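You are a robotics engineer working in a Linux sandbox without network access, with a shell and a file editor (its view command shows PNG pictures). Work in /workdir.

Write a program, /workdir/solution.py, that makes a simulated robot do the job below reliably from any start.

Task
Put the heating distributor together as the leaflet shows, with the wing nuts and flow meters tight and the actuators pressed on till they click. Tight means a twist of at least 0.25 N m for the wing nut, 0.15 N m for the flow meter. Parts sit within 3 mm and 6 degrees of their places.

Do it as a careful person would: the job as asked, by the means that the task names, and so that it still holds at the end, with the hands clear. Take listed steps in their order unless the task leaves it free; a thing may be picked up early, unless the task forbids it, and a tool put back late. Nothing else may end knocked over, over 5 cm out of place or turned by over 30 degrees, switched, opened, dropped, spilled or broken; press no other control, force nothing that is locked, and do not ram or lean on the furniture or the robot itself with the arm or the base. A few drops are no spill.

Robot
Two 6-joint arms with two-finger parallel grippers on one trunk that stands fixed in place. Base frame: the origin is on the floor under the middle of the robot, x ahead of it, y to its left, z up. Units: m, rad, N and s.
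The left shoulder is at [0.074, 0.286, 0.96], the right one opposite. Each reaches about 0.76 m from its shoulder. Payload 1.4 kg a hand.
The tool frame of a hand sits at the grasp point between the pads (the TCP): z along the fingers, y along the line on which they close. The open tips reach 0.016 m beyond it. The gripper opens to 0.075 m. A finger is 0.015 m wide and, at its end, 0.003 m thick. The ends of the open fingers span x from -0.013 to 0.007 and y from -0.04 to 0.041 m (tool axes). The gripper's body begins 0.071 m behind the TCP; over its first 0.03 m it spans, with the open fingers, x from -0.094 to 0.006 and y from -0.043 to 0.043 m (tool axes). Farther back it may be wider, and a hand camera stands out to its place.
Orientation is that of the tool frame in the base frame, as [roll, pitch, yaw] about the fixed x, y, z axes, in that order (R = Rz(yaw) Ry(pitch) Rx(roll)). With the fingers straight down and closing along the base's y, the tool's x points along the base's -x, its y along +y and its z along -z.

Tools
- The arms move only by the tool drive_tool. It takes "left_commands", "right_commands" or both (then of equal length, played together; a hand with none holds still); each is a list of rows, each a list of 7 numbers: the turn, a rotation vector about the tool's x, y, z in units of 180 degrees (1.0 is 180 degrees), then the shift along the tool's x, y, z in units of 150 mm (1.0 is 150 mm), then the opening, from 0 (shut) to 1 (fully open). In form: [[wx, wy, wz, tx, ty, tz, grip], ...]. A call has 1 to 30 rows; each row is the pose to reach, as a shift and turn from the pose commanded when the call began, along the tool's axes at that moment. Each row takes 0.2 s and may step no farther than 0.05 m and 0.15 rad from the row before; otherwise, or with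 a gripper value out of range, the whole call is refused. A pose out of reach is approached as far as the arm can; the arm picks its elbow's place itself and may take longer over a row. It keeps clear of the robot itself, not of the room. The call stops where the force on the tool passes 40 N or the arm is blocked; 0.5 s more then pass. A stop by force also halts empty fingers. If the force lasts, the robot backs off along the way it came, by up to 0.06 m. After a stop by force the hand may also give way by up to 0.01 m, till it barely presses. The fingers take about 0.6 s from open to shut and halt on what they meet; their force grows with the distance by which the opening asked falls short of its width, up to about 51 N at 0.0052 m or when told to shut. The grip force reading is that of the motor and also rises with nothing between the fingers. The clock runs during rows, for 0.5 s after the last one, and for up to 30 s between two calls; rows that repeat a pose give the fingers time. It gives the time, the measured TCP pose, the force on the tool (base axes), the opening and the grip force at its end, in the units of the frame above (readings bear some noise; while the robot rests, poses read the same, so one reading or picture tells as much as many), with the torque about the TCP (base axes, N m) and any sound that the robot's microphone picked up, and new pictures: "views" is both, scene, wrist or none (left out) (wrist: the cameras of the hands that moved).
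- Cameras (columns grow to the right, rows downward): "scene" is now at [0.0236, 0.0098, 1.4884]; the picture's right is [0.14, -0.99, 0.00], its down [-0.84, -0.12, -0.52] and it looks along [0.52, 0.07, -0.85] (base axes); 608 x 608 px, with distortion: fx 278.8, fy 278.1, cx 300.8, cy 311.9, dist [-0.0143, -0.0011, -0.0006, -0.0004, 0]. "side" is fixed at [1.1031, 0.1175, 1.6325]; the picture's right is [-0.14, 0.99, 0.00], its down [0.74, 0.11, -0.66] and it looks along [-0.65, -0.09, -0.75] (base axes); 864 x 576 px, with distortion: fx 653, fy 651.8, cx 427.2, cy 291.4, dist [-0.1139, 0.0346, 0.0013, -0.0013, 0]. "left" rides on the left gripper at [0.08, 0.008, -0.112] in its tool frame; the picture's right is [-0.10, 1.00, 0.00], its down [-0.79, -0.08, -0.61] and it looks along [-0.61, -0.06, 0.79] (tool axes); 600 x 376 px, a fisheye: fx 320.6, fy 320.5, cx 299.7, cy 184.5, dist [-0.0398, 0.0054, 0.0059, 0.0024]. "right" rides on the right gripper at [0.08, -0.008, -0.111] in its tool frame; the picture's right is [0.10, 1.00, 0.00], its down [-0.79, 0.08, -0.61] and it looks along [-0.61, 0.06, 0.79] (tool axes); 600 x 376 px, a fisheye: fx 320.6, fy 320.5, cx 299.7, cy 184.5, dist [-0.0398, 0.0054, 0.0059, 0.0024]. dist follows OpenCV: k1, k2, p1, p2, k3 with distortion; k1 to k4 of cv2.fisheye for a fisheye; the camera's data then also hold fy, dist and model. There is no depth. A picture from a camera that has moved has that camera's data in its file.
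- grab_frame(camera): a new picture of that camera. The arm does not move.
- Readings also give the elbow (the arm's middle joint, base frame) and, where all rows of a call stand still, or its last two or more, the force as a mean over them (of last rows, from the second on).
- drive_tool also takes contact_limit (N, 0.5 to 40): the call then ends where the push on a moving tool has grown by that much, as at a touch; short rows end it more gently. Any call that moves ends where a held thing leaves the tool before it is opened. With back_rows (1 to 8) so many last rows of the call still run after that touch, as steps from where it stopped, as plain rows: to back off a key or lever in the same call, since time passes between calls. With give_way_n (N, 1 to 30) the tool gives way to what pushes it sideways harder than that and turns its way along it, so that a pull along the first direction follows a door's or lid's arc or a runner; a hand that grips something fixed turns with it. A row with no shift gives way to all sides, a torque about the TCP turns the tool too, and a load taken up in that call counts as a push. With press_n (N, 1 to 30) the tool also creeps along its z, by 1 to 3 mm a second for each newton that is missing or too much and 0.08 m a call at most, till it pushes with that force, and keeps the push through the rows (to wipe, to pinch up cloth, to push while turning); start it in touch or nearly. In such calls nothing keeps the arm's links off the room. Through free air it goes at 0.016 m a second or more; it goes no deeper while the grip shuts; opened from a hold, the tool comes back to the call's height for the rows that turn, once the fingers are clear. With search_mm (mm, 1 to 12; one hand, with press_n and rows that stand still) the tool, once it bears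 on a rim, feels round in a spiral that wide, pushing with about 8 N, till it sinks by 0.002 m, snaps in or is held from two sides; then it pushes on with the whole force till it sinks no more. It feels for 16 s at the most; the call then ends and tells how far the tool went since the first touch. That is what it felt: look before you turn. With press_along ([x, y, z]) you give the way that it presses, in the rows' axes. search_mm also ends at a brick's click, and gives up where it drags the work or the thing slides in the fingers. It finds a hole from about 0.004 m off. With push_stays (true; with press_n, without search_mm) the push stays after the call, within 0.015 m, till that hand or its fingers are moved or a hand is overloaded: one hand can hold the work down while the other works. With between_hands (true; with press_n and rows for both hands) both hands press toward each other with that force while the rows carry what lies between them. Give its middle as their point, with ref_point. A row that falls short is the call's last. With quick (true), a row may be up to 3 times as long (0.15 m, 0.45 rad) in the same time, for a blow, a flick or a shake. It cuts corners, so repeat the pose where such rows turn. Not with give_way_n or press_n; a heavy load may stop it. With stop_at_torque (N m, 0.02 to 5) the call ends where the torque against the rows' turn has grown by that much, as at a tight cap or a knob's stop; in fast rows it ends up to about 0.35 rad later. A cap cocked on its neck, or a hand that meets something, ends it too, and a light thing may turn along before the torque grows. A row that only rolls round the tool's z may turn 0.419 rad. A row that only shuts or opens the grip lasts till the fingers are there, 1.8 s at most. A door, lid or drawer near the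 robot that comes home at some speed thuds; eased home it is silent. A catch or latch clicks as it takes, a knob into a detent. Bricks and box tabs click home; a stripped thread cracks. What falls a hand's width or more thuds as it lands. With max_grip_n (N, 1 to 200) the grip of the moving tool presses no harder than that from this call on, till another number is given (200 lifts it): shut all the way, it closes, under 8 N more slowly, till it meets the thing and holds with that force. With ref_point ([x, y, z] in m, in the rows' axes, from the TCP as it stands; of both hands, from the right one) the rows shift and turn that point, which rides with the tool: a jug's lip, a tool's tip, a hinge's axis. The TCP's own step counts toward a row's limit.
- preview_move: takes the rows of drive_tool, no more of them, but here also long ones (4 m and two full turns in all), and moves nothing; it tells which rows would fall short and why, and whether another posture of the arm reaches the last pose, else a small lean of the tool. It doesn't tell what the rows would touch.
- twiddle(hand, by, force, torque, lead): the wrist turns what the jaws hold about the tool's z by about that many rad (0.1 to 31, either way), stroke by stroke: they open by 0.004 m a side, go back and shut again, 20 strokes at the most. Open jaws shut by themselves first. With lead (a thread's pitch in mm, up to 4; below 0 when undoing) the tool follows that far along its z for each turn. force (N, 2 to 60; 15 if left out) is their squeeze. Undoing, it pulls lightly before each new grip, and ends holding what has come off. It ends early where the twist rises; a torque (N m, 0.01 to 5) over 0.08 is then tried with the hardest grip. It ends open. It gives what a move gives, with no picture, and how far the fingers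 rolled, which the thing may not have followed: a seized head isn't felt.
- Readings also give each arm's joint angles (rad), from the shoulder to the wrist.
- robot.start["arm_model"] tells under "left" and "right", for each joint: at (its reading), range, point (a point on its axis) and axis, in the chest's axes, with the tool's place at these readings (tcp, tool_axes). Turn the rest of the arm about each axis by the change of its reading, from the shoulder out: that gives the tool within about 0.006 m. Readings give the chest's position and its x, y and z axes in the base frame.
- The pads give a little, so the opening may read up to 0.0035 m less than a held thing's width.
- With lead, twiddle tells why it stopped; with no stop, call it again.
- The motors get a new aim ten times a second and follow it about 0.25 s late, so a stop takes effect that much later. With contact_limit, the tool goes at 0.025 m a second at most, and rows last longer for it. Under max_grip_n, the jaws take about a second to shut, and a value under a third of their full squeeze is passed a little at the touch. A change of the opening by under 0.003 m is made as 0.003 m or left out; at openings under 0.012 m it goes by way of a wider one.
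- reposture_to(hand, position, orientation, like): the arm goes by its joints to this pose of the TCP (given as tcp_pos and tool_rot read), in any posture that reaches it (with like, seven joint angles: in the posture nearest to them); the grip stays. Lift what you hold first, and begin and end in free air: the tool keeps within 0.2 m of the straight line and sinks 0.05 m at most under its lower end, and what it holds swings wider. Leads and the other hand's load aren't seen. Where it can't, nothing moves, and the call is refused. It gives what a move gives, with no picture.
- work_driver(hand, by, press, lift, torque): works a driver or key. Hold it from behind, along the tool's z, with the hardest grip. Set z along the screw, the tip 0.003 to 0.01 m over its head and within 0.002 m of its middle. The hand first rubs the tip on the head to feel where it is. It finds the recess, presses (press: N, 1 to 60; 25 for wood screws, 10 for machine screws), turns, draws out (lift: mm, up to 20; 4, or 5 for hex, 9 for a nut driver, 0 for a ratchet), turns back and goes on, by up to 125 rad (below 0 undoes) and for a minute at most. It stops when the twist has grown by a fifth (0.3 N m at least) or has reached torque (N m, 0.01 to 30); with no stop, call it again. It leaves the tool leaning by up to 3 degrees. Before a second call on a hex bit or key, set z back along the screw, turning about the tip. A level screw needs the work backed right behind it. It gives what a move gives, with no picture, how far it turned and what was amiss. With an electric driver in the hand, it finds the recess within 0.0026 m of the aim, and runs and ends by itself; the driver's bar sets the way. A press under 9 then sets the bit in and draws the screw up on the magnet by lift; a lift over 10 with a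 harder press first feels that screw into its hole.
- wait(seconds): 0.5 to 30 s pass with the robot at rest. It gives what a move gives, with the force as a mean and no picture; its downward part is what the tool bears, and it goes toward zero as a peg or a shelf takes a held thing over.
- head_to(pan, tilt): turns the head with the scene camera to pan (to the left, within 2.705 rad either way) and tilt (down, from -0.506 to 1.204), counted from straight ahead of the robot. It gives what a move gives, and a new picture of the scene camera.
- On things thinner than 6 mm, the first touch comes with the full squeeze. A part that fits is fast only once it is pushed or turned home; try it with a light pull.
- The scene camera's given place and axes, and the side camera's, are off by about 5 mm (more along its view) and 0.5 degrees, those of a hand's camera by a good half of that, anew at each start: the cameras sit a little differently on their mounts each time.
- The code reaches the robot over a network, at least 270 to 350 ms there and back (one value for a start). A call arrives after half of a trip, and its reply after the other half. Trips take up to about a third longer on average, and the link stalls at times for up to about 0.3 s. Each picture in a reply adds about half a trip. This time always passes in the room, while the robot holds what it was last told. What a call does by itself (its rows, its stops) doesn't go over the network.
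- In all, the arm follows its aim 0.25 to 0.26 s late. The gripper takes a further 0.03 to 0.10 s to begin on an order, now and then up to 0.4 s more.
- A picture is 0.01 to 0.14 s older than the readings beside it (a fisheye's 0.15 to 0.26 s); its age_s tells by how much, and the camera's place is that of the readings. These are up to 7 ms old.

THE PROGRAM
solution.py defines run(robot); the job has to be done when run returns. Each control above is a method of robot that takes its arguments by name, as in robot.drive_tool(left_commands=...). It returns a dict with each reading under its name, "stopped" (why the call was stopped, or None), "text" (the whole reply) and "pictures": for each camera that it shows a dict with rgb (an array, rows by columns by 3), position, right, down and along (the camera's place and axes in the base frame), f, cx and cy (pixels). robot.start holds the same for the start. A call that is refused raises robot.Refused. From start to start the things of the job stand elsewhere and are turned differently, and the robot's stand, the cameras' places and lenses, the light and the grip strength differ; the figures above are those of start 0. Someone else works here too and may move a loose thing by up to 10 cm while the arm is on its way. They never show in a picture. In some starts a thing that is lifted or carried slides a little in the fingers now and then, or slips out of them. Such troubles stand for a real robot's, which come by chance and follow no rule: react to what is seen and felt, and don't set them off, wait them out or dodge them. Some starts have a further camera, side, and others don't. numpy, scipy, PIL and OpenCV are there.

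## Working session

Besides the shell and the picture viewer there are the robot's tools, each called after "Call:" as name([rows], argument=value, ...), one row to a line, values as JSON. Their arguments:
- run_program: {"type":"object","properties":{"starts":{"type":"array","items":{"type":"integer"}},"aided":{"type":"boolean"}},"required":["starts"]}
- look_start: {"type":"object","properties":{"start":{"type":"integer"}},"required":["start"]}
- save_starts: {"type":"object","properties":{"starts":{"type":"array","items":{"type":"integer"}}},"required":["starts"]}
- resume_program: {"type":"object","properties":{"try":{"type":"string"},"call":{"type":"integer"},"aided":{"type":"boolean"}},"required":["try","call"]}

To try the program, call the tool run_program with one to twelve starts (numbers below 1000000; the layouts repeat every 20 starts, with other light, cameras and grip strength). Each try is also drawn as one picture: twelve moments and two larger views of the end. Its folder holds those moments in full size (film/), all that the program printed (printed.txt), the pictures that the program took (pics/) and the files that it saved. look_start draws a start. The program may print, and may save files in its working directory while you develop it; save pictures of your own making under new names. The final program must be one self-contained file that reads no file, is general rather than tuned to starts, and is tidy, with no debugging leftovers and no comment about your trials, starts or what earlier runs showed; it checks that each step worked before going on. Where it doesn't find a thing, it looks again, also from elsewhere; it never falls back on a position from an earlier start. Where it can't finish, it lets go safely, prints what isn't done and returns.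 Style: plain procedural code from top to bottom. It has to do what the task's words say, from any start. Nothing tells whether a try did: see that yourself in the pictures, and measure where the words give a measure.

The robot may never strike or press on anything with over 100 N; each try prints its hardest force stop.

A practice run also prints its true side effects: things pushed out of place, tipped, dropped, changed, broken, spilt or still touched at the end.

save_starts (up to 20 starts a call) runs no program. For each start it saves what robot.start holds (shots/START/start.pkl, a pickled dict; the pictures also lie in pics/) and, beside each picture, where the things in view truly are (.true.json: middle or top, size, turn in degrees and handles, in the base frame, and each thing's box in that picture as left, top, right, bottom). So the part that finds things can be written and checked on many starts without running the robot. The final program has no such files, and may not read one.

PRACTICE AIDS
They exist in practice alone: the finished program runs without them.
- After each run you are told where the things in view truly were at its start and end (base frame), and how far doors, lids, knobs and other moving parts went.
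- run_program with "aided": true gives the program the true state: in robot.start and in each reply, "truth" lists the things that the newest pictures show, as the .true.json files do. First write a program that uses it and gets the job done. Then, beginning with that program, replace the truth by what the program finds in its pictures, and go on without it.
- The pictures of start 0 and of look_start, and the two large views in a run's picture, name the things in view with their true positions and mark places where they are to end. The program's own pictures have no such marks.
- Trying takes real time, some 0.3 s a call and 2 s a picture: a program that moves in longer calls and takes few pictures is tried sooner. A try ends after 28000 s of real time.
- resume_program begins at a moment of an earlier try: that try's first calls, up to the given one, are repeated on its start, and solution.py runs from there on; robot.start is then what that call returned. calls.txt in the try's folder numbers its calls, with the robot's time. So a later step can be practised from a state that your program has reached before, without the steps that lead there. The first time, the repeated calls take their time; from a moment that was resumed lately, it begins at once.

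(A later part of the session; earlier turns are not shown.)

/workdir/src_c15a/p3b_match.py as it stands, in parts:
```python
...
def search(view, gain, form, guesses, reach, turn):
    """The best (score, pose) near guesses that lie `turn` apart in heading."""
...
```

Call:
run_program(starts=[600,604,609,610,617,620,624,629,630,637], aided=true)

```text
start 600: the program ran to its end; ended at 903 s after 442 calls; force stops 0; side effects: none; picture: runs/059_start600/film.png
truly, at the start (base frame, m): distributor stand middle [0.54, 0.06, 0.793], turned -90.0 degrees; red flow bar middle [0.467, 0.347, 0.788], turned -16.0 degrees; blue return bar middle [0.49, 0.432, 0.788], turned -16.0 degrees; clamp strap middle [0.463, 0.238, 0.747], turned 89.0 degrees; clamp strap middle [0.398, 0.023, 0.747], turned 5.0 degrees; wing nut middle [0.347, 0.095, 0.748], turned -109.0 degrees; wing nut middle [0.361, -0.138, 0.748], turned 151.0 degrees; flow meter middle [0.573, -0.131, 0.753], turned -30.0 degrees; valve actuator middle [0.661, -0.176, 0.76], turned 120.0 degrees; flow meter middle [0.349, -0.281, 0.753], turned 47.0 degrees; valve actuator middle [0.559, -0.384, 0.76], turned -74.0 degrees; flow meter middle [0.435, -0.116, 0.753], turned 13.0 degrees; valve actuator middle [0.743, -0.305, 0.76], turned 66.0 degrees; bar rest middle [0.495, 0.385, 0.76], turned -16.0 degrees; meter holder middle [0.495, -0.23, 0.751], turned -90.0 degrees; thumb screw middle [0.4, -0.495, 0.762], turned -90.0 degrees
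truly, at the end (base frame, m): distributor stand middle [0.54, 0.06, 0.793], turned -90.0 degrees; red flow bar middle [0.467, 0.347, 0.788], turned -16.0 degrees; blue return bar middle [0.49, 0.432, 0.788], turned -16.0 degrees; clamp strap middle [0.463, 0.238, 0.747], turned 89.0 degrees; clamp strap middle [0.398, 0.023, 0.747], turned 5.0 degrees; wing nut middle [0.347, 0.095, 0.748], turned -109.0 degrees; wing nut middle [0.403, -0.418, 0.747], turned 94.0 degrees; flow meter middle [0.573, -0.131, 0.753], turned -30.0 degrees; valve actuator middle [0.661, -0.176, 0.76], turned 120.0 degrees; flow meter middle [0.349, -0.281, 0.753], turned 47.0 degrees; valve actuator middle [0.559, -0.384, 0.76], turned -74.0 degrees; flow meter middle [0.435, -0.116, 0.753], turned 13.0 degrees; valve actuator middle [0.743, -0.305, 0.76], turned 66.0 degrees; thumb screw middle [0.4, -0.495, 0.762], turned -90.0 degrees; thumb screw middle [0.4, -0.537, 0.762], turned -90.0 degrees; screw holder middle [0.4, -0.558, 0.751], turned -90.0 degrees

start 604: the program ran to its end; ended at 872 s after 412 calls; force stops 0; side effects: none; picture: runs/059_start604/film.png
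truly, at the start (base frame, m): distributor stand middle [0.562, 0.156, 0.793], turned 180.0 degrees; red flow bar middle [0.469, 0.441, 0.788], turned 11.0 degrees; blue return bar middle [0.453, 0.528, 0.788], turned 11.0 degrees; clamp strap middle [0.367, 0.215, 0.747], turned -174.0 degrees; clamp strap middle [0.419, -0.094, 0.747], turned 170.0 degrees; wing nut middle [0.42, -0.227, 0.748], turned -80.0 degrees; wing nut middle [0.363, -0.238, 0.748], turned 113.0 degrees; flow meter middle [0.349, 0.096, 0.753], turned 5.0 degrees; valve actuator middle [0.477, -0.306, 0.76], turned -104.0 degrees; flow meter middle [0.676, 0.017, 0.753], turned 114.0 degrees; valve actuator middle [0.634, -0.177, 0.76], turned -22.0 degrees; flow meter middle [0.662, -0.031, 0.753], turned 9.0 degrees; valve actuator middle [0.575, -0.022, 0.76], turned 178.0 degrees; meter holder middle [0.495, -0.13, 0.751], turned -90.0 degrees; thumb screw middle [0.4, -0.395, 0.762], turned -90.0 degrees; thumb screw middle [0.4, -0.437, 0.762], turned -90.0 degrees
truly, at the end (base frame, m): distributor stand middle [0.562, 0.156, 0.793], turned 180.0 degrees; red flow bar middle [0.469, 0.441, 0.788], turned 11.0 degrees; blue return bar middle [0.453, 0.528, 0.788], turned 11.0 degrees; clamp strap middle [0.367, 0.215, 0.747], turned -174.0 degrees; clamp strap middle [0.419, -0.094, 0.747], turned 170.0 degrees; wing nut middle [0.42, -0.227, 0.748], turned -80.0 degrees; wing nut middle [0.4, -0.299, 0.747], turned 89.0 degrees; flow meter middle [0.349, 0.096, 0.753], turned 5.0 degrees; valve actuator middle [0.477, -0.306, 0.76], turned -104.0 degrees; flow meter middle [0.676, 0.017, 0.753], turned 114.0 degrees; valve actuator middle [0.634, -0.177, 0.76], turned -22.0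 degrees; flow meter middle [0.662, -0.031, 0.753], turned 9.0 degrees; valve actuator middle [0.575, -0.022, 0.76], turned 178.0 degrees; thumb screw middle [0.4, -0.395, 0.762], turned -90.0 degrees; thumb screw middle [0.4, -0.437, 0.762], turned -90.0 degrees; screw holder middle [0.4, -0.458, 0.751], turned -90.0 degrees

start 609: the program ran to its end; ended at 869 s after 404 calls; force stops 0; side effects: none; picture: runs/059_start609/film.png
truly, at the start (base frame, m): distributor stand middle [0.54, 0.06, 0.793], turned -90.0 degrees; red flow bar middle [0.464, 0.349, 0.788], turned 12.0 degrees; blue return bar middle [0.446, 0.435, 0.788], turned 12.0 degrees; clamp strap middle [0.406, 0.181, 0.747], turned -7.0 degrees; clamp strap middle [0.376, -0.087, 0.747], turned -2.0 degrees; wing nut middle [0.351, 0.146, 0.748], turned -114.0 degrees; wing nut middle [0.63, -0.224, 0.748], turned -128.0 degrees; flow meter middle [0.683, 0.044, 0.753], turned -28.0 degrees; valve actuator middle [0.655, -0.15, 0.76], turned 44.0 degrees; flow meter middle [0.487, -0.376, 0.753], turned -150.0 degrees; valve actuator middle [0.385, -0.246, 0.76], turned 160.0 degrees; flow meter middle [0.411, -0.076, 0.753], turned -27.0 degrees; valve actuator middle [0.635, -0.344, 0.76], turned -154.0 degrees; meter holder middle [0.495, -0.23, 0.751], turned -90.0 degrees; bar rest middle [0.472, 0.396, 0.76], turned 12.0 degrees; thumb screw middle [0.4, -0.495, 0.762], turned -90.0 degrees
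truly, at the end (base frame, m): distributor stand middle [0.54, 0.06, 0.793], turned -90.0 degrees; red flow bar middle [0.464, 0.349, 0.788], turned 12.0 degrees; blue return bar middle [0.446, 0.435, 0.788], turned 12.0 degrees; clamp strap middle [0.406, 0.181, 0.747], turned -7.0 degrees; clamp strap middle [0.376, -0.087, 0.747], turned -2.0 degrees; wing nut middle [0.491, 0.257, 0.748], turned 108.0 degrees; wing nut middle [0.63, -0.224, 0.748], turned -128.0 degrees; flow meter middle [0.683, 0.044, 0.753], turned -28.0 degrees; valve actuator middle [0.655, -0.15, 0.76], turned 44.0 degrees; flow meter middle [0.487, -0.376, 0.753], turned -150.0 degrees; valve actuator middle [0.385, -0.246, 0.76], turned 160.0 degrees; flow meter middle [0.411, -0.076, 0.753], turned -27.0 degrees; valve actuator middle [0.635, -0.344, 0.76], turned -154.0 degrees; bar rest middle [0.472, 0.396, 0.76], turned 12.0 degrees; distributor leaflet middle [0.814, 0.06, 0.873], turned -90.0 degrees; thumb screw middle [0.4, -0.537, 0.762], turned -90.0 degrees

start 610: the program ran to its end; ended at 928 s after 378 calls; force stops 0; side effects: none; picture: runs/059_start610/film.png
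truly, at the start (base frame, m): distributor stand middle [0.492, 0.242, 0.793], turned -89.0 degrees; red flow bar middle [0.419, 0.445, 0.788], turned 0.0 degrees; blue return bar middle [0.474, 0.616, 0.778], turned -2.0 degrees; clamp strap middle [0.32, 0.276, 0.747], turned -12.0 degrees; clamp strap middle [0.343, 0.082, 0.747], turned 179.0 degrees; wing nut middle [0.713, -0.098, 0.748], turned -152.0 degrees; wing nut middle [0.346, -0.205, 0.748], turned -72.0 degrees; flow meter middle [0.362, 0.276, 0.753], turned -34.0 degrees; valve actuator middle [0.631, 0.148, 0.76], turned -92.0 degrees; flow meter middle [0.612, -0.048, 0.753], turned 61.0 degrees; valve actuator middle [0.578, 0.026, 0.76], turned -89.0 degrees; flow meter middle [0.342, -0.035, 0.753], turned -168.0 degrees; valve actuator middle [0.54, -0.192, 0.76], turned 41.0 degrees; meter holder middle [0.445, -0.08, 0.751], turned -90.0 degrees; thumb screw middle [0.35, -0.345, 0.762], turned -90.0 degrees; thumb screw middle [0.35, -0.387, 0.762], turned -90.0 degrees
truly, at the end (base frame, m): distributor stand middle [0.492, 0.242, 0.793], turned -89.0 degrees; red flow bar middle [0.419, 0.445, 0.788], turned 0.0 degrees; blue return bar middle [0.474, 0.616, 0.778], turned -2.0 degrees; clamp strap middle [0.32, 0.276, 0.747], turned -12.0 degrees; clamp strap middle [0.343, 0.082, 0.747], turned 179.0 degrees; wing nut middle [0.713, -0.098, 0.748], turned -152.0 degrees; wing nut middle [0.335, -0.142, 0.748], turned 112.0 degrees; flow meter middle [0.362, 0.276, 0.753], turned -34.0 degrees; valve actuator middle [0.631, 0.148, 0.76], turned -92.0 degrees; flow meter middle [0.612, -0.048, 0.753], turned 61.0 degrees; valve actuator middle [0.578, 0.026, 0.76], turned -89.0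 degrees; flow meter middle [0.342, -0.035, 0.753], turned -168.0 degrees; valve actuator middle [0.54, -0.192, 0.76], turned 41.0 degrees; meter holder middle [0.445, -0.08, 0.751], turned -90.0 degrees; thumb screw middle [0.35, -0.345, 0.762], turned -90.0 degrees; thumb screw middle [0.35, -0.387, 0.762], turned -90.0 degrees

start 617: the program ran to its end; ended at 949 s after 399 calls; force stops 0; side effects: none; picture: runs/059_start617/film.png
truly, at the start (base frame, m): distributor stand middle [0.525, 0.192, 0.793], turned -85.0 degrees; red flow bar middle [0.506, 0.453, 0.788], turned 10.0 degrees; blue return bar middle [0.491, 0.54, 0.788], turned 10.0 degrees; clamp strap middle [0.381, 0.269, 0.747], turned -5.0 degrees; clamp strap middle [0.38, 0.065, 0.747], turned 0.0 degrees; wing nut middle [0.386, -0.19, 0.748], turned 161.0 degrees; wing nut middle [0.378, -0.069, 0.748], turned 64.0 degrees; flow meter middle [0.319, 0.201, 0.753], turned -87.0 degrees; valve actuator middle [0.581, -0.217, 0.76], turned 33.0 degrees; flow meter middle [0.595, -0.14, 0.753], turned -132.0 degrees; valve actuator middle [0.478, -0.297, 0.76], turned -47.0 degrees; flow meter middle [0.669, -0.197, 0.753], turned 158.0 degrees; valve actuator middle [0.616, -0.306, 0.76], turned -175.0 degrees; thumb screw middle [0.4, -0.437, 0.762], turned -90.0 degrees; thumb screw middle [0.4, -0.479, 0.762], turned -90.0 degrees; thumb screw middle [0.4, -0.395, 0.762], turned -90.0 degrees
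truly, at the end (base frame, m): distributor stand middle [0.525, 0.192, 0.793], turned -85.0 degrees; red flow bar middle [0.506, 0.453, 0.788], turned 10.0 degrees; blue return bar middle [0.491, 0.54, 0.788], turned 10.0 degrees; clamp strap middle [0.381, 0.269, 0.747], turned -5.0 degrees; clamp strap middle [0.38, 0.065, 0.747], turned 0.0 degrees; wing nut middle [0.398, -0.179, 0.751], turned -2.0 degrees; wing nut middle [0.378, -0.069, 0.748], turned 64.0 degrees; flow meter middle [0.319, 0.201, 0.753], turned -87.0 degrees; valve actuator middle [0.581, -0.217, 0.76], turned 33.0 degrees; flow meter middle [0.595, -0.14, 0.753], turned -132.0 degrees; valve actuator middle [0.478, -0.297, 0.76], turned -47.0 degrees; flow meter middle [0.669, -0.197, 0.753], turned 158.0 degrees; valve actuator middle [0.616, -0.306, 0.76], turned -175.0 degrees; meter holder middle [0.495, -0.13, 0.751], turned -90.0 degrees; thumb screw middle [0.4, -0.395, 0.762], turned -90.0 degrees; thumb screw middle [0.4, -0.437, 0.762], turned -90.0 degrees

start 620: the program ran to its end; ended at 957 s after 395 calls; force stops 0; side effects: none; picture: runs/059_start620/film.png
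truly, at the start (base frame, m): distributor stand middle [0.54, 0.06, 0.793], turned -90.0 degrees; red flow bar middle [0.467, 0.347, 0.788], turned -16.0 degrees; blue return bar middle [0.49, 0.432, 0.788], turned -16.0 degrees; clamp strap middle [0.463, 0.238, 0.747], turned 89.0 degrees; clamp strap middle [0.398, 0.023, 0.747], turned 5.0 degrees; wing nut middle [0.347, 0.095, 0.748], turned -109.0 degrees; wing nut middle [0.361, -0.138, 0.748], turned 151.0 degrees; flow meter middle [0.573, -0.131, 0.753], turned -30.0 degrees; valve actuator middle [0.661, -0.176, 0.76], turned 120.0 degrees; flow meter middle [0.349, -0.281, 0.753], turned 47.0 degrees; valve actuator middle [0.559, -0.384, 0.76], turned -74.0 degrees; flow meter middle [0.435, -0.116, 0.753], turned 13.0 degrees; valve actuator middle [0.743, -0.305, 0.76], turned 66.0 degrees; meter holder middle [0.495, -0.23, 0.751], turned -90.0 degrees; thumb screw middle [0.4, -0.495, 0.762], turned -90.0 degrees; thumb screw middle [0.4, -0.537, 0.762], turned -90.0 degrees
truly, at the end (base frame, m): distributor stand middle [0.54, 0.06, 0.793], turned -90.0 degrees; red flow bar middle [0.467, 0.347, 0.788], turned -16.0 degrees; blue return bar middle [0.49, 0.432, 0.788], turned -16.0 degrees; clamp strap middle [0.463, 0.238, 0.747], turned 89.0 degrees; clamp strap middle [0.398, 0.023, 0.747], turned 5.0 degrees; wing nut middle [0.347, 0.095, 0.748], turned -109.0 degrees; wing nut middle [0.397, -0.378, 0.748], turned 94.0 degrees; flow meter middle [0.573, -0.131, 0.753], turned -30.0 degrees; valve actuator middle [0.661, -0.176, 0.76], turned 120.0 degrees; flow meter middle [0.349, -0.281, 0.753], turned 47.0 degrees; valve actuator middle [0.559, -0.384, 0.76], turned -74.0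 degrees; flow meter middle [0.435, -0.116, 0.753], turned 13.0 degrees; valve actuator middle [0.743, -0.305, 0.76], turned 66.0 degrees; thumb screw middle [0.4, -0.495, 0.762], turned -90.0 degrees; thumb screw middle [0.4, -0.537, 0.762], turned -90.0 degrees; screw holder middle [0.4, -0.558, 0.751], turned -90.0 degrees

start 624: the program ran to its end; ended at 913 s after 401 calls; force stops 0; side effects: none; picture: runs/059_start624/film.png
truly, at the start (base frame, m): distributor stand middle [0.562, 0.156, 0.793], turned 180.0 degrees; red flow bar middle [0.469, 0.441, 0.788], turned 11.0 degrees; blue return bar middle [0.453, 0.528, 0.788], turned 11.0 degrees; clamp strap middle [0.367, 0.215, 0.747], turned -174.0 degrees; clamp strap middle [0.419, -0.094, 0.747], turned 170.0 degrees; wing nut middle [0.42, -0.227, 0.748], turned -80.0 degrees; wing nut middle [0.363, -0.238, 0.748], turned 113.0 degrees; flow meter middle [0.349, 0.096, 0.753], turned 5.0 degrees; valve actuator middle [0.477, -0.306, 0.76], turned -104.0 degrees; flow meter middle [0.676, 0.017, 0.753], turned 114.0 degrees; valve actuator middle [0.634, -0.177, 0.76], turned -22.0 degrees; flow meter middle [0.662, -0.031, 0.753], turned 9.0 degrees; valve actuator middle [0.575, -0.022, 0.76], turned 178.0 degrees; thumb screw middle [0.4, -0.437, 0.762], turned -90.0 degrees; thumb screw middle [0.4, -0.479, 0.762], turned -90.0 degrees; thumb screw middle [0.4, -0.395, 0.762], turned -90.0 degrees
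truly, at the end (base frame, m): distributor stand middle [0.562, 0.156, 0.793], turned 180.0 degrees; red flow bar middle [0.469, 0.441, 0.788], turned 11.0 degrees; blue return bar middle [0.453, 0.528, 0.788], turned 11.0 degrees; clamp strap middle [0.367, 0.215, 0.747], turned -174.0 degrees; clamp strap middle [0.419, -0.094, 0.747], turned 170.0 degrees; wing nut middle [0.399, -0.215, 0.748], turned 31.0 degrees; wing nut middle [0.395, -0.301, 0.748], turned 25.0 degrees; flow meter middle [0.349, 0.096, 0.753], turned 5.0 degrees; valve actuator middle [0.477, -0.306, 0.76], turned -104.0 degrees; flow meter middle [0.676, 0.017, 0.753], turned 114.0 degrees; valve actuator middle [0.634, -0.177, 0.76], turned -22.0 degrees; flow meter middle [0.662, -0.031, 0.753], turned 9.0 degrees; valve actuator middle [0.575, -0.022, 0.76], turned 178.0 degrees; thumb screw middle [0.4, -0.395, 0.762], turned -90.0 degrees; thumb screw middle [0.4, -0.437, 0.762], turned -90.0 degrees; screw holder middle [0.4, -0.458, 0.751], turned -90.0 degrees

start 629: the program ran to its end; ended at 942 s after 414 calls; force stops 0; side effects: none; picture: runs/059_start629/film.png
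truly, at the start (base frame, m): distributor stand middle [0.54, 0.06, 0.793], turned -90.0 degrees; red flow bar middle [0.464, 0.349, 0.788], turned 12.0 degrees; blue return bar middle [0.446, 0.435, 0.788], turned 12.0 degrees; clamp strap middle [0.406, 0.181, 0.747], turned -7.0 degrees; clamp strap middle [0.376, -0.087, 0.747], turned -2.0 degrees; wing nut middle [0.351, 0.146, 0.748], turned -114.0 degrees; wing nut middle [0.63, -0.224, 0.748], turned -128.0 degrees; flow meter middle [0.683, 0.044, 0.753], turned -28.0 degrees; valve actuator middle [0.655, -0.15, 0.76], turned 44.0 degrees; flow meter middle [0.487, -0.376, 0.753], turned -150.0 degrees; valve actuator middle [0.385, -0.246, 0.76], turned 160.0 degrees; flow meter middle [0.411, -0.076, 0.753], turned -27.0 degrees; valve actuator middle [0.635, -0.344, 0.76], turned -154.0 degrees; meter holder middle [0.495, -0.23, 0.751], turned -90.0 degrees; bar rest middle [0.472, 0.396, 0.76], turned 12.0 degrees; thumb screw middle [0.4, -0.495, 0.762], turned -90.0 degrees
truly, at the end (base frame, m): distributor stand middle [0.54, 0.06, 0.793], turned -90.0 degrees; red flow bar middle [0.464, 0.349, 0.788], turned 12.0 degrees; blue return bar middle [0.446, 0.435, 0.788], turned 12.0 degrees; clamp strap middle [0.406, 0.181, 0.747], turned -7.0 degrees; clamp strap middle [0.392, -0.083, 0.747], turned -12.0 degrees; wing nut middle [0.399, 0.015, 0.748], turned 161.0 degrees; wing nut middle [0.63, -0.224, 0.748], turned -128.0 degrees; flow meter middle [0.683, 0.044, 0.753], turned -28.0 degrees; valve actuator middle [0.655, -0.15, 0.76], turned 44.0 degrees; flow meter middle [0.487, -0.376, 0.753], turned -150.0 degrees; valve actuator middle [0.385, -0.246, 0.76], turned 160.0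 degrees; flow meter middle [0.418, -0.076, 0.753], turned -12.0 degrees; valve actuator middle [0.635, -0.344, 0.76], turned -154.0 degrees; meter holder middle [0.495, -0.23, 0.751], turned -90.0 degrees; bar rest middle [0.472, 0.396, 0.76], turned 12.0 degrees; distributor leaflet middle [0.814, 0.06, 0.873], turned -90.0 degrees

start 630: the program ran to its end; ended at 954 s after 378 calls; force stops 0; side effects: none; picture: runs/059_start630/film.png
truly, at the start (base frame, m): distributor stand middle [0.492, 0.242, 0.793], turned -89.0 degrees; red flow bar middle [0.419, 0.445, 0.788], turned 0.0 degrees; blue return bar middle [0.474, 0.616, 0.778], turned -2.0 degrees; clamp strap middle [0.32, 0.276, 0.747], turned -12.0 degrees; clamp strap middle [0.343, 0.082, 0.747], turned 179.0 degrees; wing nut middle [0.713, -0.098, 0.748], turned -152.0 degrees; wing nut middle [0.346, -0.205, 0.748], turned -72.0 degrees; flow meter middle [0.362, 0.276, 0.753], turned -34.0 degrees; valve actuator middle [0.631, 0.148, 0.76], turned -92.0 degrees; flow meter middle [0.612, -0.048, 0.753], turned 61.0 degrees; valve actuator middle [0.578, 0.026, 0.76], turned -89.0 degrees; flow meter middle [0.342, -0.035, 0.753], turned -168.0 degrees; valve actuator middle [0.54, -0.192, 0.76], turned 41.0 degrees; meter holder middle [0.445, -0.08, 0.751], turned -90.0 degrees; thumb screw middle [0.35, -0.345, 0.762], turned -90.0 degrees; bar rest middle [0.435, 0.489, 0.76], turned 0.0 degrees
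truly, at the end (base frame, m): distributor stand middle [0.492, 0.242, 0.793], turned -89.0 degrees; red flow bar middle [0.419, 0.445, 0.788], turned 0.0 degrees; blue return bar middle [0.474, 0.616, 0.778], turned -2.0 degrees; clamp strap middle [0.32, 0.276, 0.747], turned -12.0 degrees; clamp strap middle [0.343, 0.082, 0.747], turned 179.0 degrees; wing nut middle [0.713, -0.098, 0.748], turned -152.0 degrees; wing nut middle [0.343, -0.136, 0.748], turned 153.0 degrees; flow meter middle [0.362, 0.276, 0.753], turned -34.0 degrees; valve actuator middle [0.631, 0.148, 0.76], turned -92.0 degrees; flow meter middle [0.612, -0.048, 0.753], turned 61.0 degrees; valve actuator middle [0.578, 0.026, 0.76], turned -89.0 degrees; flow meter middle [0.342, -0.035, 0.753], turned -168.0 degrees; valve actuator middle [0.54, -0.192, 0.76], turned 41.0 degrees; meter holder middle [0.445, -0.08, 0.751], turned -90.0 degrees; thumb screw middle [0.35, -0.345, 0.762], turned -90.0 degrees; thumb screw middle [0.35, -0.387, 0.762], turned -90.0 degrees

start 637: the program ran to its end; ended at 910 s after 354 calls; force stops 0; side effects: none; picture: runs/059_start637/film.png
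truly, at the start (base frame, m): distributor stand middle [0.525, 0.192, 0.793], turned -85.0 degrees; red flow bar middle [0.506, 0.453, 0.788], turned 10.0 degrees; blue return bar middle [0.491, 0.54, 0.788], turned 10.0 degrees; clamp strap middle [0.381, 0.269, 0.747], turned -5.0 degrees; clamp strap middle [0.38, 0.065, 0.747], turned 0.0 degrees; wing nut middle [0.386, -0.19, 0.748], turned 161.0 degrees; wing nut middle [0.378, -0.069, 0.748], turned 64.0 degrees; flow meter middle [0.319, 0.201, 0.753], turned -87.0 degrees; valve actuator middle [0.581, -0.217, 0.76], turned 33.0 degrees; flow meter middle [0.595, -0.14, 0.753], turned -132.0 degrees; valve actuator middle [0.478, -0.297, 0.76], turned -47.0 degrees; flow meter middle [0.669, -0.197, 0.753], turned 158.0 degrees; valve actuator middle [0.616, -0.306, 0.76], turned -175.0 degrees; thumb screw middle [0.4, -0.437, 0.762], turned -90.0 degrees; thumb screw middle [0.4, -0.479, 0.762], turned -90.0 degrees; thumb screw middle [0.4, -0.395, 0.762], turned -90.0 degrees
truly, at the end (base frame, m): distributor stand middle [0.525, 0.192, 0.793], turned -85.0 degrees; red flow bar middle [0.506, 0.453, 0.788], turned 10.0 degrees; blue return bar middle [0.491, 0.54, 0.788], turned 10.0 degrees; clamp strap middle [0.381, 0.269, 0.747], turned -5.0 degrees; clamp strap middle [0.38, 0.065, 0.747], turned 0.0 degrees; wing nut middle [0.42, -0.209, 0.748], turned -109.0 degrees; wing nut middle [0.398, -0.101, 0.748], turned -118.0 degrees; flow meter middle [0.319, 0.201, 0.753], turned -87.0 degrees; valve actuator middle [0.581, -0.217, 0.76], turned 33.0 degrees; flow meter middle [0.595, -0.14, 0.753], turned -132.0 degrees; valve actuator middle [0.478, -0.297, 0.76], turned -47.0 degrees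; flow meter middle [0.669, -0.197, 0.753], turned 158.0 degrees; valve actuator middle [0.616, -0.306, 0.76], turned -175.0 degrees; meter holder middle [0.495, -0.13, 0.751], turned -90.0 degrees; thumb screw middle [0.4, -0.395, 0.762], turned -90.0 degrees; thumb screw middle [0.4, -0.437, 0.762], turned -90.0 degrees
```

```bash
cd /workdir; python3 - <<'E'
import glob,re,collections
st=collections.defaultdict(list)
for r in sorted(glob.glob('runs/059_*')):
    L=open(r+'/log.txt').read().split('\n')
    cur=None
    for l in L:
        m=re.search(r'CYCLE (\d) (-?\d) (\S+)',l)
        if m:
            cur=dict(po=int(m[1]),c=int(m[2]),tilt=m[3],res='',l=l[:90],run=r[-3:]); st[(cur['c'],cur['po'] if cur['c']<0 else 34)].append(cur)
        elif cur is not None:
            if 'HELD' in l: cur['res']+=' HELD'+l.split('HELD')[1][:7]
            elif 'laid' in l: cur['res']+=' laid'
            elif 'closed' in l: cur['res']+=' cl'+l.split('closed')[1][:7]
            elif re.search('SETBACK|Setback|setback|GAVE|slip|missed',l): cur['res']+=' !'+l.split('] ',1)[-1][:45]
for k in sorted(st):
    v=st[k]; ok=sum('laid' in c['res'] and '!' not in c['res'] for c in v)
    print(k,ok,'of',len(v))
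    for c in v:
        if not('laid' in c['res'] and '!' not in c['res']): print('    ',c['run'],c['po'],c['tilt'],c['res'][:130])
E
```

```text
(-1, 0) 10 of 16
     604 0 5/33  !SETBACK the nut does not lie as expected  !GAVE UP the nut does not lie as expected
     610 0 15/23  cl 0.0403 !SETBACK the nut slipped from the fingers  !GAVE UP the nut slipped from the fingers
     610 0 15/23  !SETBACK the nut does not lie as expected  !GAVE UP the nut does not lie as expected
     624 0 5/33  !SETBACK the nut does not lie as expected  !GAVE UP the nut does not lie as expected
     624 0 25/63  !SETBACK the nut is not where it was  !GAVE UP the nut is not where it was
     637 0 20/58  !SETBACK the nut does not lie as expected  !GAVE UP the nut does not lie as expected
(-1, 1) 7 of 9
     609 1 20/58  !SETBACK the nut does not lie as expected  !GAVE UP the nut does not lie as expected
     617 1 35/73  !SETBACK the nut is not where it was  !GAVE UP the nut is not where it was
(-1, 2) 47 of 51
     604 2 0/38  cl 0.0413 !SETBACK the nut slipped from the fingers  !GAVE UP the nut slipped from the fingers
     609 2 20/58  !SETBACK the nut does not lie as expected  !GAVE UP the nut does not lie as expected
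     624 2 25/63  cl 0.0411 !SETBACK the nut slipped from the fingers  !GAVE UP the nut slipped from the fingers
     637 2 30/68  cl 0.0409 !SETBACK the nut slipped from the fingers  !GAVE UP the nut slipped from the fingers
(-1, 3) 2 of 4
     629 3 15/53  cl 0.0406 !SETBACK the nut slipped from the fingers  !GAVE UP the nut slipped from the fingers
     629 3 15/53  cl 0.0405 !SETBACK the nut slipped from the fingers  !GAVE UP the nut slipped from the fingers
(0, 34) 9 of 20
     600 4 25/63  cl 0.0403 !SETBACK the nut slipped from the fingers  !GAVE UP the nut slipped from the fingers
     609 3 30/68  cl 0.0403 !SETBACK the nut slipped from the fingers  !GAVE UP the nut slipped from the fingers
     609 3 25/63  cl 0.0403 !SETBACK the nut slipped from the fingers  !GAVE UP the nut slipped from the fingers
     609 3 35/73  cl 0.0331 !SETBACK the fingers missed the nut  !GAVE UP the fingers missed the nut
     609 3 25/63  cl 0.0403 !SETBACK the nut slipped from the fingers  !GAVE UP the nut slipped from the fingers
     609 3 25/63  cl 0.0403 !SETBACK the nut slipped from the fingers  !GAVE UP the nut slipped from the fingers
     609 3 30/68  cl 0.0403 !SETBACK the nut slipped from the fingers  !GAVE UP the nut slipped from the fingers
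     620 4 40/78  cl 0.0403 !SETBACK the nut slipped from the fingers  !GAVE UP the nut slipped from the fingers
     620 4 30/68  cl 0.0405 !SETBACK the nut slipped from the fingers  !GAVE UP the nut slipped from the fingers
     629 3 25/63  cl 0.0402 !SETBACK the nut slipped from the fingers  !GAVE UP the nut slipped from the fingers
     637 4 25/63  cl 0.0403 HELD 0.0403 !SETBACK the nut slipped from the fingers  !GAVE UP the nut slipped from the fingers
(1, 34) 10 of 21
     609 3 25/63  cl 0.04 9 !SETBACK the nut slipped from the fingers  !GAVE UP the nut slipped from the fingers
     609 3 30/68  cl 0.0403 !SETBACK the nut slipped from the fingers  !GAVE UP the nut slipped from the fingers
     610 3 40/78  cl 0.0404 !SETBACK the nut slipped from the fingers  !GAVE UP the nut slipped from the fingers
     617 4 45/83  cl 0.0403 !SETBACK the nut slipped from the fingers  !GAVE UP the nut slipped from the fingers
     617 4 35/73  cl 0.0403 HELD 0.0403 !SETBACK the nut slipped from the fingers  !GAVE UP the nut slipped from the fingers
     629 3 30/68  cl 0.0403 !SETBACK the nut slipped from the fingers  !GAVE UP the nut slipped from the fingers
     629 3 35/73  cl 0.033  !SETBACK the fingers missed the nut  !GAVE UP the fingers missed the nut
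     629 3 25/63  !SETBACK the right arm does not get to its goa !GAVE UP the right arm does not get to its goa
     629 3 30/68  !SETBACK the right arm does not get to its goa !GAVE UP the right arm does not get to its goa
     629 3 40/78  cl 0.0246 !SETBACK the fingers missed the nut  !GAVE UP the fingers missed the nut
     629 3 35/73  cl 0.0403 !SETBACK the nut slipped from the fingers  !GAVE UP the nut slipped from the fingers
(2, 34) 8 of 16
     604 3 35/73  cl 0.0382 !SETBACK the nut slipped from the fingers  !GAVE UP the nut slipped from the fingers
     624 3 45/83  cl 0.0536 !SETBACK the fingers missed the nut  !GAVE UP the fingers missed the nut
     624 3 25/63  cl 0.0522 !SETBACK the fingers missed the nut  !GAVE UP the fingers missed the nut
     624 3 30/68  cl 0.0559 !SETBACK the fingers missed the nut  !GAVE UP the fingers missed the nut
     624 3 25/63  cl 0.0562 !SETBACK the fingers missed the nut  !GAVE UP the fingers missed the nut
     624 3 35/73  cl 0.0403 HELD 0.0403 !SETBACK the nut slipped from the fingers  !GAVE UP the nut slipped from the fingers
     637 4 40/78  cl 0.0336 !SETBACK the fingers missed the nut  !GAVE UP the fingers missed the nut
     637 4 35/73  cl 0.0403 HELD 0.0403 !SETBACK the nut slipped from the fingers  !GAVE UP the nut slipped from the fingers
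(3, 34) 12 of 23
     609 3 26/63  cl 0.0133 !SETBACK the fingers missed the nut  !GAVE UP the fingers missed the nut
     610 3 26/63  cl 0.0101 !SETBACK the fingers missed the nut  !GAVE UP the fingers missed the nut
     610 3 31/68  cl 0.0143 !SETBACK the fingers missed the nut  !GAVE UP the fingers missed the nut
     610 3 31/68  !SETBACK the nut is not where it was  !GAVE UP the nut is not where it was
     624 3 31/68  cl 0.0248 !SETBACK the fingers missed the nut  !GAVE UP the fingers missed the nut
     629 3 36/73  !SETBACK the nut does not lie as expected  !GAVE UP the nut does not lie as expected
     629 3 26/63  cl 0.0134 !SETBACK the fingers missed the nut  !GAVE UP the fingers missed the nut
     629 3 26/63  cl 0.041  !SETBACK the nut slipped from the fingers  !GAVE UP the nut slipped from the fingers
     630 4 26/63  cl 0.0 1. !SETBACK the fingers missed the nut  !GAVE UP the fingers missed the nut
     630 4 31/68  cl 0.0103 !SETBACK the fingers missed the nut  !GAVE UP the fingers missed the nut
     630 4 36/73  cl 0.0096 !SETBACK the fingers missed the nut  !GAVE UP the fingers missed the nut
```

```bash
cd /workdir; grep -E "CYCLE|at grasp|closed|SETBACK|HELD|laid|lower" runs/059_start609/log.txt | cut -c1-170 | sed -n 1,90p
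```

```text
[55 t159] CYCLE 0 -1 15/53 ([0.351, 0.146, 0.748], -114.0, 90)
[68 t181]   lower 1 2.6 [-2.7, 1.9, 6.3]
[68 t181] at grasp [ 1.1  0.2 -0.4] mm [0.3 0.3 0.9] deg
[69 t184] closed 0.041 5.8 ([1.8, -0.8, -0.4], [0.06, -0.03, 0.04])
[73 t197]   lower 1 4.1 [-6.7, 1.0, 4.6]
[76 t202] laid ([0.49, 0.262, 0.748], -177.0, 90)
[78 t209] CYCLE 3 3 26/63 ([0.49, 0.262, 0.748], -177.0, 90)
[87 t227]   lower 1 3.6 [-4.5, -0.4, 4.7]
[87 t227] at grasp [ 0.4 -0.  -1.1] mm [-0.1 -0.3 -0.3] deg
[88 t231] closed 0.0133 5.7 ([-0.1, 1.3, -0.4], [-0.01, -0.05, -0.02])
[89 t233] SETBACK the fingers missed the nut 
[92 t242] CYCLE 2 -1 20/58 ([0.502, 0.256, 0.747], 133.0, 118)
[108 t270]   lower 1 4.1 [-4.3, -0.1, 6.4]
[108 t270] at grasp [ 0.3  0.7 -1.8] mm [-0.   0.7  0.6] deg
[109 t272] closed 0.041 10.3 ([0.8, 0.1, 0.9], [0.1, -0.05, -0.02])
[113 t284]   lower 1 3.5 [-3.7, 1.0, 6.5]
[116 t289] laid ([0.495, 0.259, 0.747], 86.0, 118)
[118 t294] CYCLE 2 -1 20/58 ([0.495, 0.259, 0.747], 86.0, 118)
[127 t310]   lower 1 3.9 [-3.1, 1.2, 5.2]
[127 t310] at grasp [-0.3 -0.  -0. ] mm [-1.1 -0.  -0.4] deg
[128 t313] closed 0.041 6.1 ([-1.7, 0.4, -0.1], [-0.06, -0.02, 0.0])
[132 t324]   lower 1 4.3 [-1.4, -0.2, 5.8]
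[135 t329] laid ([0.489, 0.258, 0.748], 88.0, 90)
[137 t334] CYCLE 3 3 41/78 ([0.489, 0.258, 0.748], 88.0, 90)
[151 t357]   lower 1 3.8 [-4.2, 0.5, 7.3]
[151 t357] at grasp [-0.1 -0.4 -1.4] mm [-0.1 -0.   0.1] deg
[152 t360] closed 0.0407 6.1 ([2.1, -0.2, -2.4], [-0.03, -0.03, 0.0])
[155 t377] HELD 0.0407 ([0.49, 0.256, 0.803], 81.0, 91)
[158 t383]   lower 1 3.3 [-3.3, 0.1, 5.3]
[161 t388] laid ([0.485, 0.26, 0.748], 84.0, 90)
[163 t392] CYCLE 3 0 30/68 ([0.485, 0.26, 0.748], 84.0, 90)
[170 t405]   lower 1 3.5 [-2.8, 0.1, 5.2]
[170 t405] at grasp [ 0.4  0.  -0.4] mm [0.2 0.6 0.1] deg
[171 t407] closed 0.0403 10.5 ([1.6, -0.3, -0.2], [0.01, -0.07, 0.02])
[173 t411] SETBACK the nut slipped from the fingers 
[177 t418] CYCLE 2 -1 20/58 ([0.492, 0.26, 0.747], 69.0, 118)
[186 t435]   lower 1 3.7 [-3.8, 0.4, 5.1]
[186 t435] at grasp [ 0.9  0.2 -0.2] mm [0.  0.3 0.1] deg
[187 t438] closed 0.041 8.2 ([-1.4, 0.1, 0.2], [0.04, -0.08, 0.0])
[191 t449]   lower 1 4.7 [-3.5, 0.0, 7.1]
[194 t454] laid ([0.489, 0.257, 0.748], 90.0, 90)
[196 t459] CYCLE 3 0 25/63 ([0.489, 0.257, 0.748], 90.0, 90)
[205 t474]   lower 1 3.2 [-5.2, 0.4, 5.1]
[205 t474] at grasp [ 1.   0.1 -0.3] mm [-0.1  0.1 -0.6] deg
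[206 t477] closed 0.0403 5.9 ([-0.9, 0.4, -0.1], [0.02, -0.06, -0.02])
[208 t480] SETBACK the nut slipped from the fingers 
[212 t487] CYCLE 2 -1 20/58 ([0.496, 0.258, 0.747], 81.0, 118)
[224 t508]   lower 1 3.8 [-3.1, 0.3, 5.1]
[224 t508] at grasp [-0.2 -0.   0.5] mm [-0.3 -0.1 -0. ] deg
[225 t511] closed 0.0414 6.0 ([0.5, -0.8, 0.2], [-0.02, -0.09, 0.02])
[229 t522]   lower 1 4.5 [-6.1, 0.8, 7.3]
[232 t527] laid ([0.49, 0.257, 0.748], 90.0, 90)
[234 t532] CYCLE 3 0 35/73 ([0.49, 0.257, 0.748], 90.0, 90)
[248 t555]   lower 1 3.7 [-3.1, 0.2, 6.5]
[248 t555] at grasp [ 0.5  0.3 -0.9] mm [ 0.4  0.1 -0.2] deg
[249 t559] closed 0.0331 6.0 ([0.9, -0.4, -1.2], [0.04, -0.06, 0.0])
[250 t560] SETBACK the fingers missed the nut 
[253 t566] CYCLE 3 0 25/63 ([0.5, 0.255, 0.748], 130.0, 90)
[264 t585]   lower 1 3.7 [-4.0, 0.9, 4.6]
[264 t585] at grasp [0.5 0.4 0.1] mm [-0.   0.4 -0.3] deg
[265 t588] closed 0.0403 6.5 ([-0.5, -0.4, 0.5], [0.03, 0.02, 0.02])
[267 t592] SETBACK the nut slipped from the fingers 
[271 t600] CYCLE 2 -1 20/58 ([0.505, 0.258, 0.747], 119.0, 118)
[275 t610] SETBACK the nut does not lie as expected 
[276 t613] CYCLE 1 -1 20/58 ([0.505, 0.258, 0.747], 119.0, 118)
[278 t616] SETBACK the nut does not lie as expected 
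[278 t616] CYCLE 2 -1 20/58 ([0.505, 0.258, 0.747], 119.0, 118)
[287 t634]   lower 1 3.9 [-5.5, 1.2, 3.5]
[287 t634] at grasp [-0.9  0.1 -0.1] mm [ 0.3 -0.1  0.9] deg
[288 t636] closed 0.041 9.9 ([-1.7, 0.4, 0.5], [0.0, -0.05, 0.02])
[292 t648]   lower 1 4.2 [-2.1, 0.7, 5.9]
[295 t653] laid ([0.488, 0.257, 0.748], 89.0, 90)
[297 t657] CYCLE 3 0 25/63 ([0.488, 0.257, 0.748], 89.0, 90)
[307 t674]   lower 1 3.5 [-4.4, -0.2, 5.0]
[307 t674] at grasp [ 0.6 -0.1  0.2] mm [ 0.  -0.3 -0.4] deg
[308 t677] closed 0.0403 5.3 ([-0.4, 0.0, 0.3], [0.01, -0.01, 0.0])
[310 t680] SETBACK the nut slipped from the fingers 
[314 t687] CYCLE 3 0 30/68 ([0.49, 0.255, 0.748], 83.0, 90)
[327 t708]   lower 1 3.7 [-3.6, 0.1, 5.4]
[327 t708] at grasp [-0.1  0.1 -0.3] mm [0.4 0.6 0.3] deg
[328 t711] closed 0.0403 11.2 ([1.7, -0.4, -1.5], [0.0, -0.04, 0.01])
[330 t714] SETBACK the nut slipped from the fingers 
[334 t722] CYCLE 3 -1 15/53 ([0.492, 0.253, 0.748], 72.0, 90)
[341 t734]   lower 1 3.3 [-6.5, 1.3, 5.4]
[341 t734] at grasp [-0.5  0.2  1. ] mm [-0.1 -0.2 -0.1] deg
[342 t737] closed 0.0403 9.9 ([-1.5, 1.4, 0.4], [0.01, -0.05, -0.01])
[346 t748]   lower 1 5.0 [-1.8, 0.7, 6.3]
[349 t753] laid ([0.49, 0.258, 0.748], 30.0, 90)
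[351 t758] CYCLE 3 0 25/63 ([0.49, 0.258, 0.748], 30.0, 90)
[363 t778]   lower 1 2.8 [-5.0, 0.5, 5.3]
```

```bash
cd /workdir; cat src/p9_job.py
```

```text
# ---------------------------------------------------------------- the job

def loose(*kinds):
    """The parts of some kinds that are not yet on the stand, the nearest first."""
    return sorted((thing for thing in things_of(*kinds) if thing.place is None), key=lambda thing: remoteness(middle(thing)))


def open_seats(kind):
    """The poses that a part may have in a seat not yet taken; on a bar, in the seat that is next."""
    fits = FITTINGS[kind]
    taken = [thing.place[:2, 3] for thing in things_of(kind) if thing.place is not None]
    seats = [seat for seat in fits.seats if all(np.linalg.norm(other - seat[:2]) > 0.02 for other in taken)]
    return [pose(seat, spin(2, 2 * np.pi * k / fits.turns)) for seat in (seats[:1] if fits.base in BARS else seats)
            for k in range(fits.turns)]


def goals_for(kind):
    """The poses in which a part may arrive in a seat; a strap also goes over its stud with one edge raised."""
    rolls = [pose(0.0135 * Z, spin(1, roll)) @ pose(-0.0135 * Z) for roll in ((0, 0.11, -0.11, 0.22, -0.22) if kind == 'strap' else (0,))]
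    return [base_of(kind).pose @ lifted(seat, FITTINGS[kind].rest) @ roll for seat in open_seats(kind) for roll in rolls]


def make_sure_of(thing):
    """Look again at a thing that may have moved; of a strap that may have turned over, tell which way up it lies."""
    def unsure():
        return thing.kind == 'strap' and (thing.tumbled or posture_of(thing.kind, thing.pose))

    if (thing.seen == 1 or thing.kind in BARS and posture_of(thing.kind, thing.pose)) and not inspect(thing):
        if unsure() and tell_posture(thing):
            return
        find_again(thing)
    if unsure() and not tell_posture(thing):
        thing.seen, S.blanks = 1.0, S.blanks + [middle(thing)] * 2
        raise Setback('what was taken for the strap is something else')


def take_stock():
    """See from the head whether the loose parts still lie where they did, and look closely at those that may not."""
    for hand in HANDS:
        park(hand)
    view = look('scene')
    snap(view, 'stock')
    for thing in loose(*FITTINGS):
        if in_sight(view, thing, thing.pose) > 0.6 and slide(view, gains(view, thing), thing.shape, thing.pose, 0.006, 5)[0] < 0.15:
            say('stock: gone', thing.kind, middle(thing), near(thing))
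            thing.seen = 1.0
    for thing in loose(*FITTINGS):
        if thing.seen == 1:
            make_sure_of(thing)


def move_aside(thing, shunned):
    """Lay a loose thing down well away from some points. Returns whether there was a way to do so."""
    make_sure_of(thing)
    plan = plan_carry(thing, [], shunned)
    if plan:
        say('aside', thing.kind, plan.hand, plan.grasp.rough, plan.goal[:3, 3])
        pick(plan, thing)
        lay(plan.hand, plan.goal, plan.rest)
        make_sure_of(thing)
    return plan is not None


def gap_between(thing, other, rise=0.0):
    """The room between another thing and one that is lifted straight up by `rise`."""
    points = np.vstack([apply(lifted(thing.pose, up), load_points(thing.kind)) for up in np.arange(0, rise + 0.01, 0.02)])
    return spare(other.shape, apply(inverse(other.pose), points), np.zeros(len(points)), 0.15)


def free_up(thing):
    """Make a thing that cannot be taken easier to get at: move a neighbour away, or drag it. A bar may need the rest clear."""
    def distance(other):
        return min(gap_between(one, other) for one in crowded)

    far, crowded = remoteness(middle(thing)) > 0.6, [thing] + things_of('rest') * (thing.kind in BARS)
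    if far and drag(thing):
        return
    for other in sorted(loose('strap', *SMALL, *BARS * (thing.kind in BARS)), key=distance):
        if other not in [thing] + thing.evicted and distance(other) < 0.09:
            if move_aside(other, np.vstack([apply(one.pose, load_points(one.kind)) for one in crowded])):
                thing.evicted.append(other)
                return
    if far or not drag(thing):
        raise Setback('there is no way to take the ' + thing.kind)


def hemmed_in(thing, coming):
    """Whether the parts that are to come onto the stand would make a loose thing hard to take."""
    real, S.things = S.things, things_of(*FIXTURES) + coming + [thing]
    where, distance = settled(thing.kind, thing.pose), min(gap_between(thing, other, 0.08) for other in coming)
    ways = sum(grasp.cost < 2 and reach_cost(hand, where @ grasp.tool) < 1 and room_for(hand, grasp, thing, where, grasp.width + 0.018) > 0.004
               for hand in HANDS for grasp in grasps(thing.kind, posture_of(thing.kind, where)))
    S.things = real
    return distance < 0.012 or distance < 0.13 and ways < 2


def clear_the_way():
    """Move away the small parts that the bars would put out of the hands' reach."""
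    stand, real, S.things = things_of('stand')[0], S.things, []
    coming = [add_thing(kind, stand.pose @ pose(seat)) for kind in BARS + ('strap',) for seat in FITTINGS[kind].seats]
    coming += [add_thing('meter', coming[0].pose @ pose(seat)) for seat in FITTINGS['meter'].seats]
    S.things, shunned = real, np.vstack([apply(other.pose, load_points(other.kind)) for other in coming])
    for thing in loose('strap', *SMALL):
        for _ in range(8):
            make_sure_of(thing)
            if not hemmed_in(thing, coming) or move_aside(thing, shunned) or not drag(thing):
                break


def fetch(kind, goals):
    """Take up a part of a kind, so that it can be brought to one of the goals. Gives the plan, or None if there is no way."""
    queue = loose(kind)
    for _ in range(8):
        for thing in queue:
            make_sure_of(thing)
            plan = plan_carry(thing, goals)
            if plan:
                break
        else:
            return None
        say('plan', kind, plan.hand, plan.steps, 'rough' * plan.grasp.rough, round(plan.grasp.width, 3), mm(plan.grasp.tool[:3, 3]).round(), deg([np.arcsin(plan.grasp.tool[2, 1]), np.arccos(min(1, plan.goal[2, 2]))]) if kind == 'strap' else '', tilts(thing.pose @ plan.turn @ plan.grasp.tool), '->', tilts(plan.goal @ plan.grasp.tool), plan.goal[:3, 3], round(float(plan.cost), 1))
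        pick(plan, thing)
        if plan.steps == 1:
            return plan
        lay(plan.hand, plan.goal, plan.rest)
        queue.sort(key=lambda other: other is not thing)
    raise Setback('the %s does not come to hand' % kind)


def pull_length(hand, tool, hook, thing):
    """How far a thing can be drawn in by a strap that is hooked behind it, held by a hand at a pose."""
    points = np.vstack([apply(hook, load_points('strap')), apply(thing.pose, load_points(thing.kind))])
    points, left_out = points[points[:, 2] > TABLE + 0.005], [thing] + [arm.load for arm in S.arm.values()]
    for length in np.arange(0, 0.11, 0.01):
        back = pose(-length * hook[:3, 1])
        q = solve_joints(hand, back @ tool, 0.05)
        if q is None or arm_gap(hand, q, 0.022, left_out) < 0 or gap(apply(back, points), 0.003, left_out, floor=0) < 0:
            break
    return length - 0.01


def hooks(thing):
    """Poses of a strap with its lip at +y behind a thing, from which the thing can be drawn well in."""
    hand, found = nearer_hand(middle(thing)), []
    points = apply(thing.pose, load_points(thing.kind))
    for swing in np.arange(-0.9, 0.91, 0.15):
        turn = spin(2, bearing(hand, middle(thing)) + swing - np.pi / 2)
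        centre = middle(thing) + turn[:, 1] * (((points - middle(thing)) @ turn[:, 1]).max() + 0.012 - 0.074)
        hook = pose(np.r_[centre[:2], points[:, 2].max() - 0.011], turn)
        tools = [hook @ tip_pose(np.array([0, -0.04, 0.004]), pointing(np.pi / 2, tilt)) for tilt in (0.6, 0.7, 0.8, 0.87)]
        found.append((max(pull_length(hand, tool, hook, thing) for tool in tools) * np.cos(swing), hook))
    return [hook for gain, hook in found if gain > max(0.03, 0.75 * max(gain for gain, _ in found))]


def rake(thing):
    """Draw a thing nearer with the lip of a loose strap. Returns whether there was a way to do so."""
    goals, about = hooks(thing), pose(rotation=spin(2, np.pi))
    plan = goals and fetch('strap', goals + [goal @ about for goal in goals])
    if not plan:
        return False
    hand, arm = plan.hand, S.arm[plan.hand]
    facing = about if plan.goal[:3, 1] @ (middle(thing) - BASE[hand]) < 0 else np.eye(4)
    offset = pose(-middle(thing)) @ plan.goal
    travel(hand, solve_many(hand, lifted(plan.goal, 0.035) @ inverse(arm.hold)))
    view = look(hand)
    locate_load(view)
    track(view, thing)
    snap(view, 'rake')
    hook = pose(middle(thing)) @ offset
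    settle(hand, lifted(hook, 0.022) @ inverse(arm.hold), apply(arm.hold @ facing, 0.074 * Y), Z, 0.002)
    shift(hand, lifted(hook, 0.002) @ inverse(arm.hold), 0.004, free=False)
    lower(hand, 0.005, (1,))
    pull = -(hook @ facing)[:3, 1] * pull_length(hand, hook @ inverse(arm.hold), hook @ facing, thing)
    say('rake', thing.kind, mm(pull), err(hook, tool_pose(hand) @ arm.hold))
    snap(look(hand), 'rake')
    shift(hand, pose(pull) @ tool_pose(hand), 0.004, free=False)
    snap(look(hand), 'rake')
    thing.pose, thing.seen = pose(0.85 * pull) @ thing.pose, 1.0
    shift(hand, lifted(pose(-0.1 * pull) @ tool_pose(hand), 0.04), 0.006)
    say('raked', near(thing))
    put_aside(hand)
    return True


def rake_in():
    """While there is a loose strap, draw in the small parts that lie too far off to be taken well."""
    for thing in loose(*SMALL):
        for _ in range(3):
            make_sure_of(thing)
            if remoteness(middle(thing)) < 0.69 or not rake(thing):
                break


def put_on(kind):
    """Bring one more part of a kind into a seat."""
    for _ in range(6):
        plan = fetch(kind, goals_for(kind))
        if plan:
            break
        free_up(loose(kind)[0])
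    else:
        raise Setback('there is no way to take the ' + kind)
    hand, seat = plan.hand, lifted(inverse(base_of(kind).pose) @ plan.goal, -FITTINGS[kind].rest)
    thing, S.snapped = S.arm[hand].load, False
    rest = lifted(min(open_seats(kind), key=lambda level: sum(apart(level, seat))), FITTINGS[kind].rest)
    try:
        enter(hand, seat)
        set_down(hand, seat)
    except Setback:
        if S.arm[hand].load or np.linalg.norm((middle(thing) - centre_of(thing.shape, base_of(kind).pose @ seat))[:2]) > 0.012:
            raise
        recover()
    thing.place, thing.pose = rest, base_of(kind).pose @ rest
    if kind != 'nut':
        check_place(hand, thing)


def recover():
    """After a setback: put down what is still held, let go of anything else, and take the hands back."""
    for hand in HANDS:
        if S.arm[hand].load:
            put_aside(hand)
            continue
        if S.arm[hand].width < 0.003:
            set_jaws(hand, opening(hand) + 0.02)
        if travel_gap(hand, joints(hand)) < 0.012:
            withdraw(hand)


def persevere(step, attempts):
    """Carry out a step, starting it afresh after each setback, refused call or failed computation."""
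    for _ in range(attempts):
        try:
            if S.trouble:
                recover()
            S.trouble = None
            return step()
        except Exception as trouble:
            say('SETBACK', trouble, '' if isinstance(trouble, Setback) else 'EXC ' + traceback.format_exc()[-900:])
            S.trouble = str(trouble) or 'a step failed'
    raise Setback(S.trouble)


def fit_one(kind):
    """Put a part on and make it fast, going on from where an earlier attempt got to."""
    if all(thing.done or thing.place is None for thing in things_of(kind)):
        take_stock()
        put_on(kind)
    thing = next(thing for thing in things_of(kind) if thing.place is not None and not thing.done)
    if kind in THREADS:
        screw(thing)
    elif kind == 'actuator':
        press(thing)
    thing.done = True
    say('DONE', kind, near(thing))
    checkpoint('%s%d' % (kind.split()[0], sum(thing.done for thing in things_of(kind))))


def run(robot):
    begin(robot)
    try:
        persevere(get_bearings, 4)
        checkpoint('cal')
        for kind, fits in FITTINGS.items():
            for step in {'red bar': (take_stock, rake_in, clear_the_way), 'strap': (rake_in,)}.get(kind, ()):
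                with contextlib.suppress(Setback):
                    persevere(step, 6)
            fits.seats = persevere(lambda: order_seats(kind), 1) if fits.base in BARS else fits.seats
            while sum(thing.done for thing in things_of(kind)) < len(fits.seats):
                persevere(lambda: fit_one(kind), 12)
    except Setback as trouble:
        print('Stopped:', trouble)
    try:
        persevere(lambda: [recover(), park('left'), park('right')], 3)
    except Setback as trouble:
        print('The hands are not parked:', trouble)
    for kind, fits in FITTINGS.items():
        missing = len(fits.seats) - sum(thing.done for thing in things_of(kind))
        if missing:
            print('Not done: %d of %d %s parts' % (missing, len(fits.seats), kind))
```

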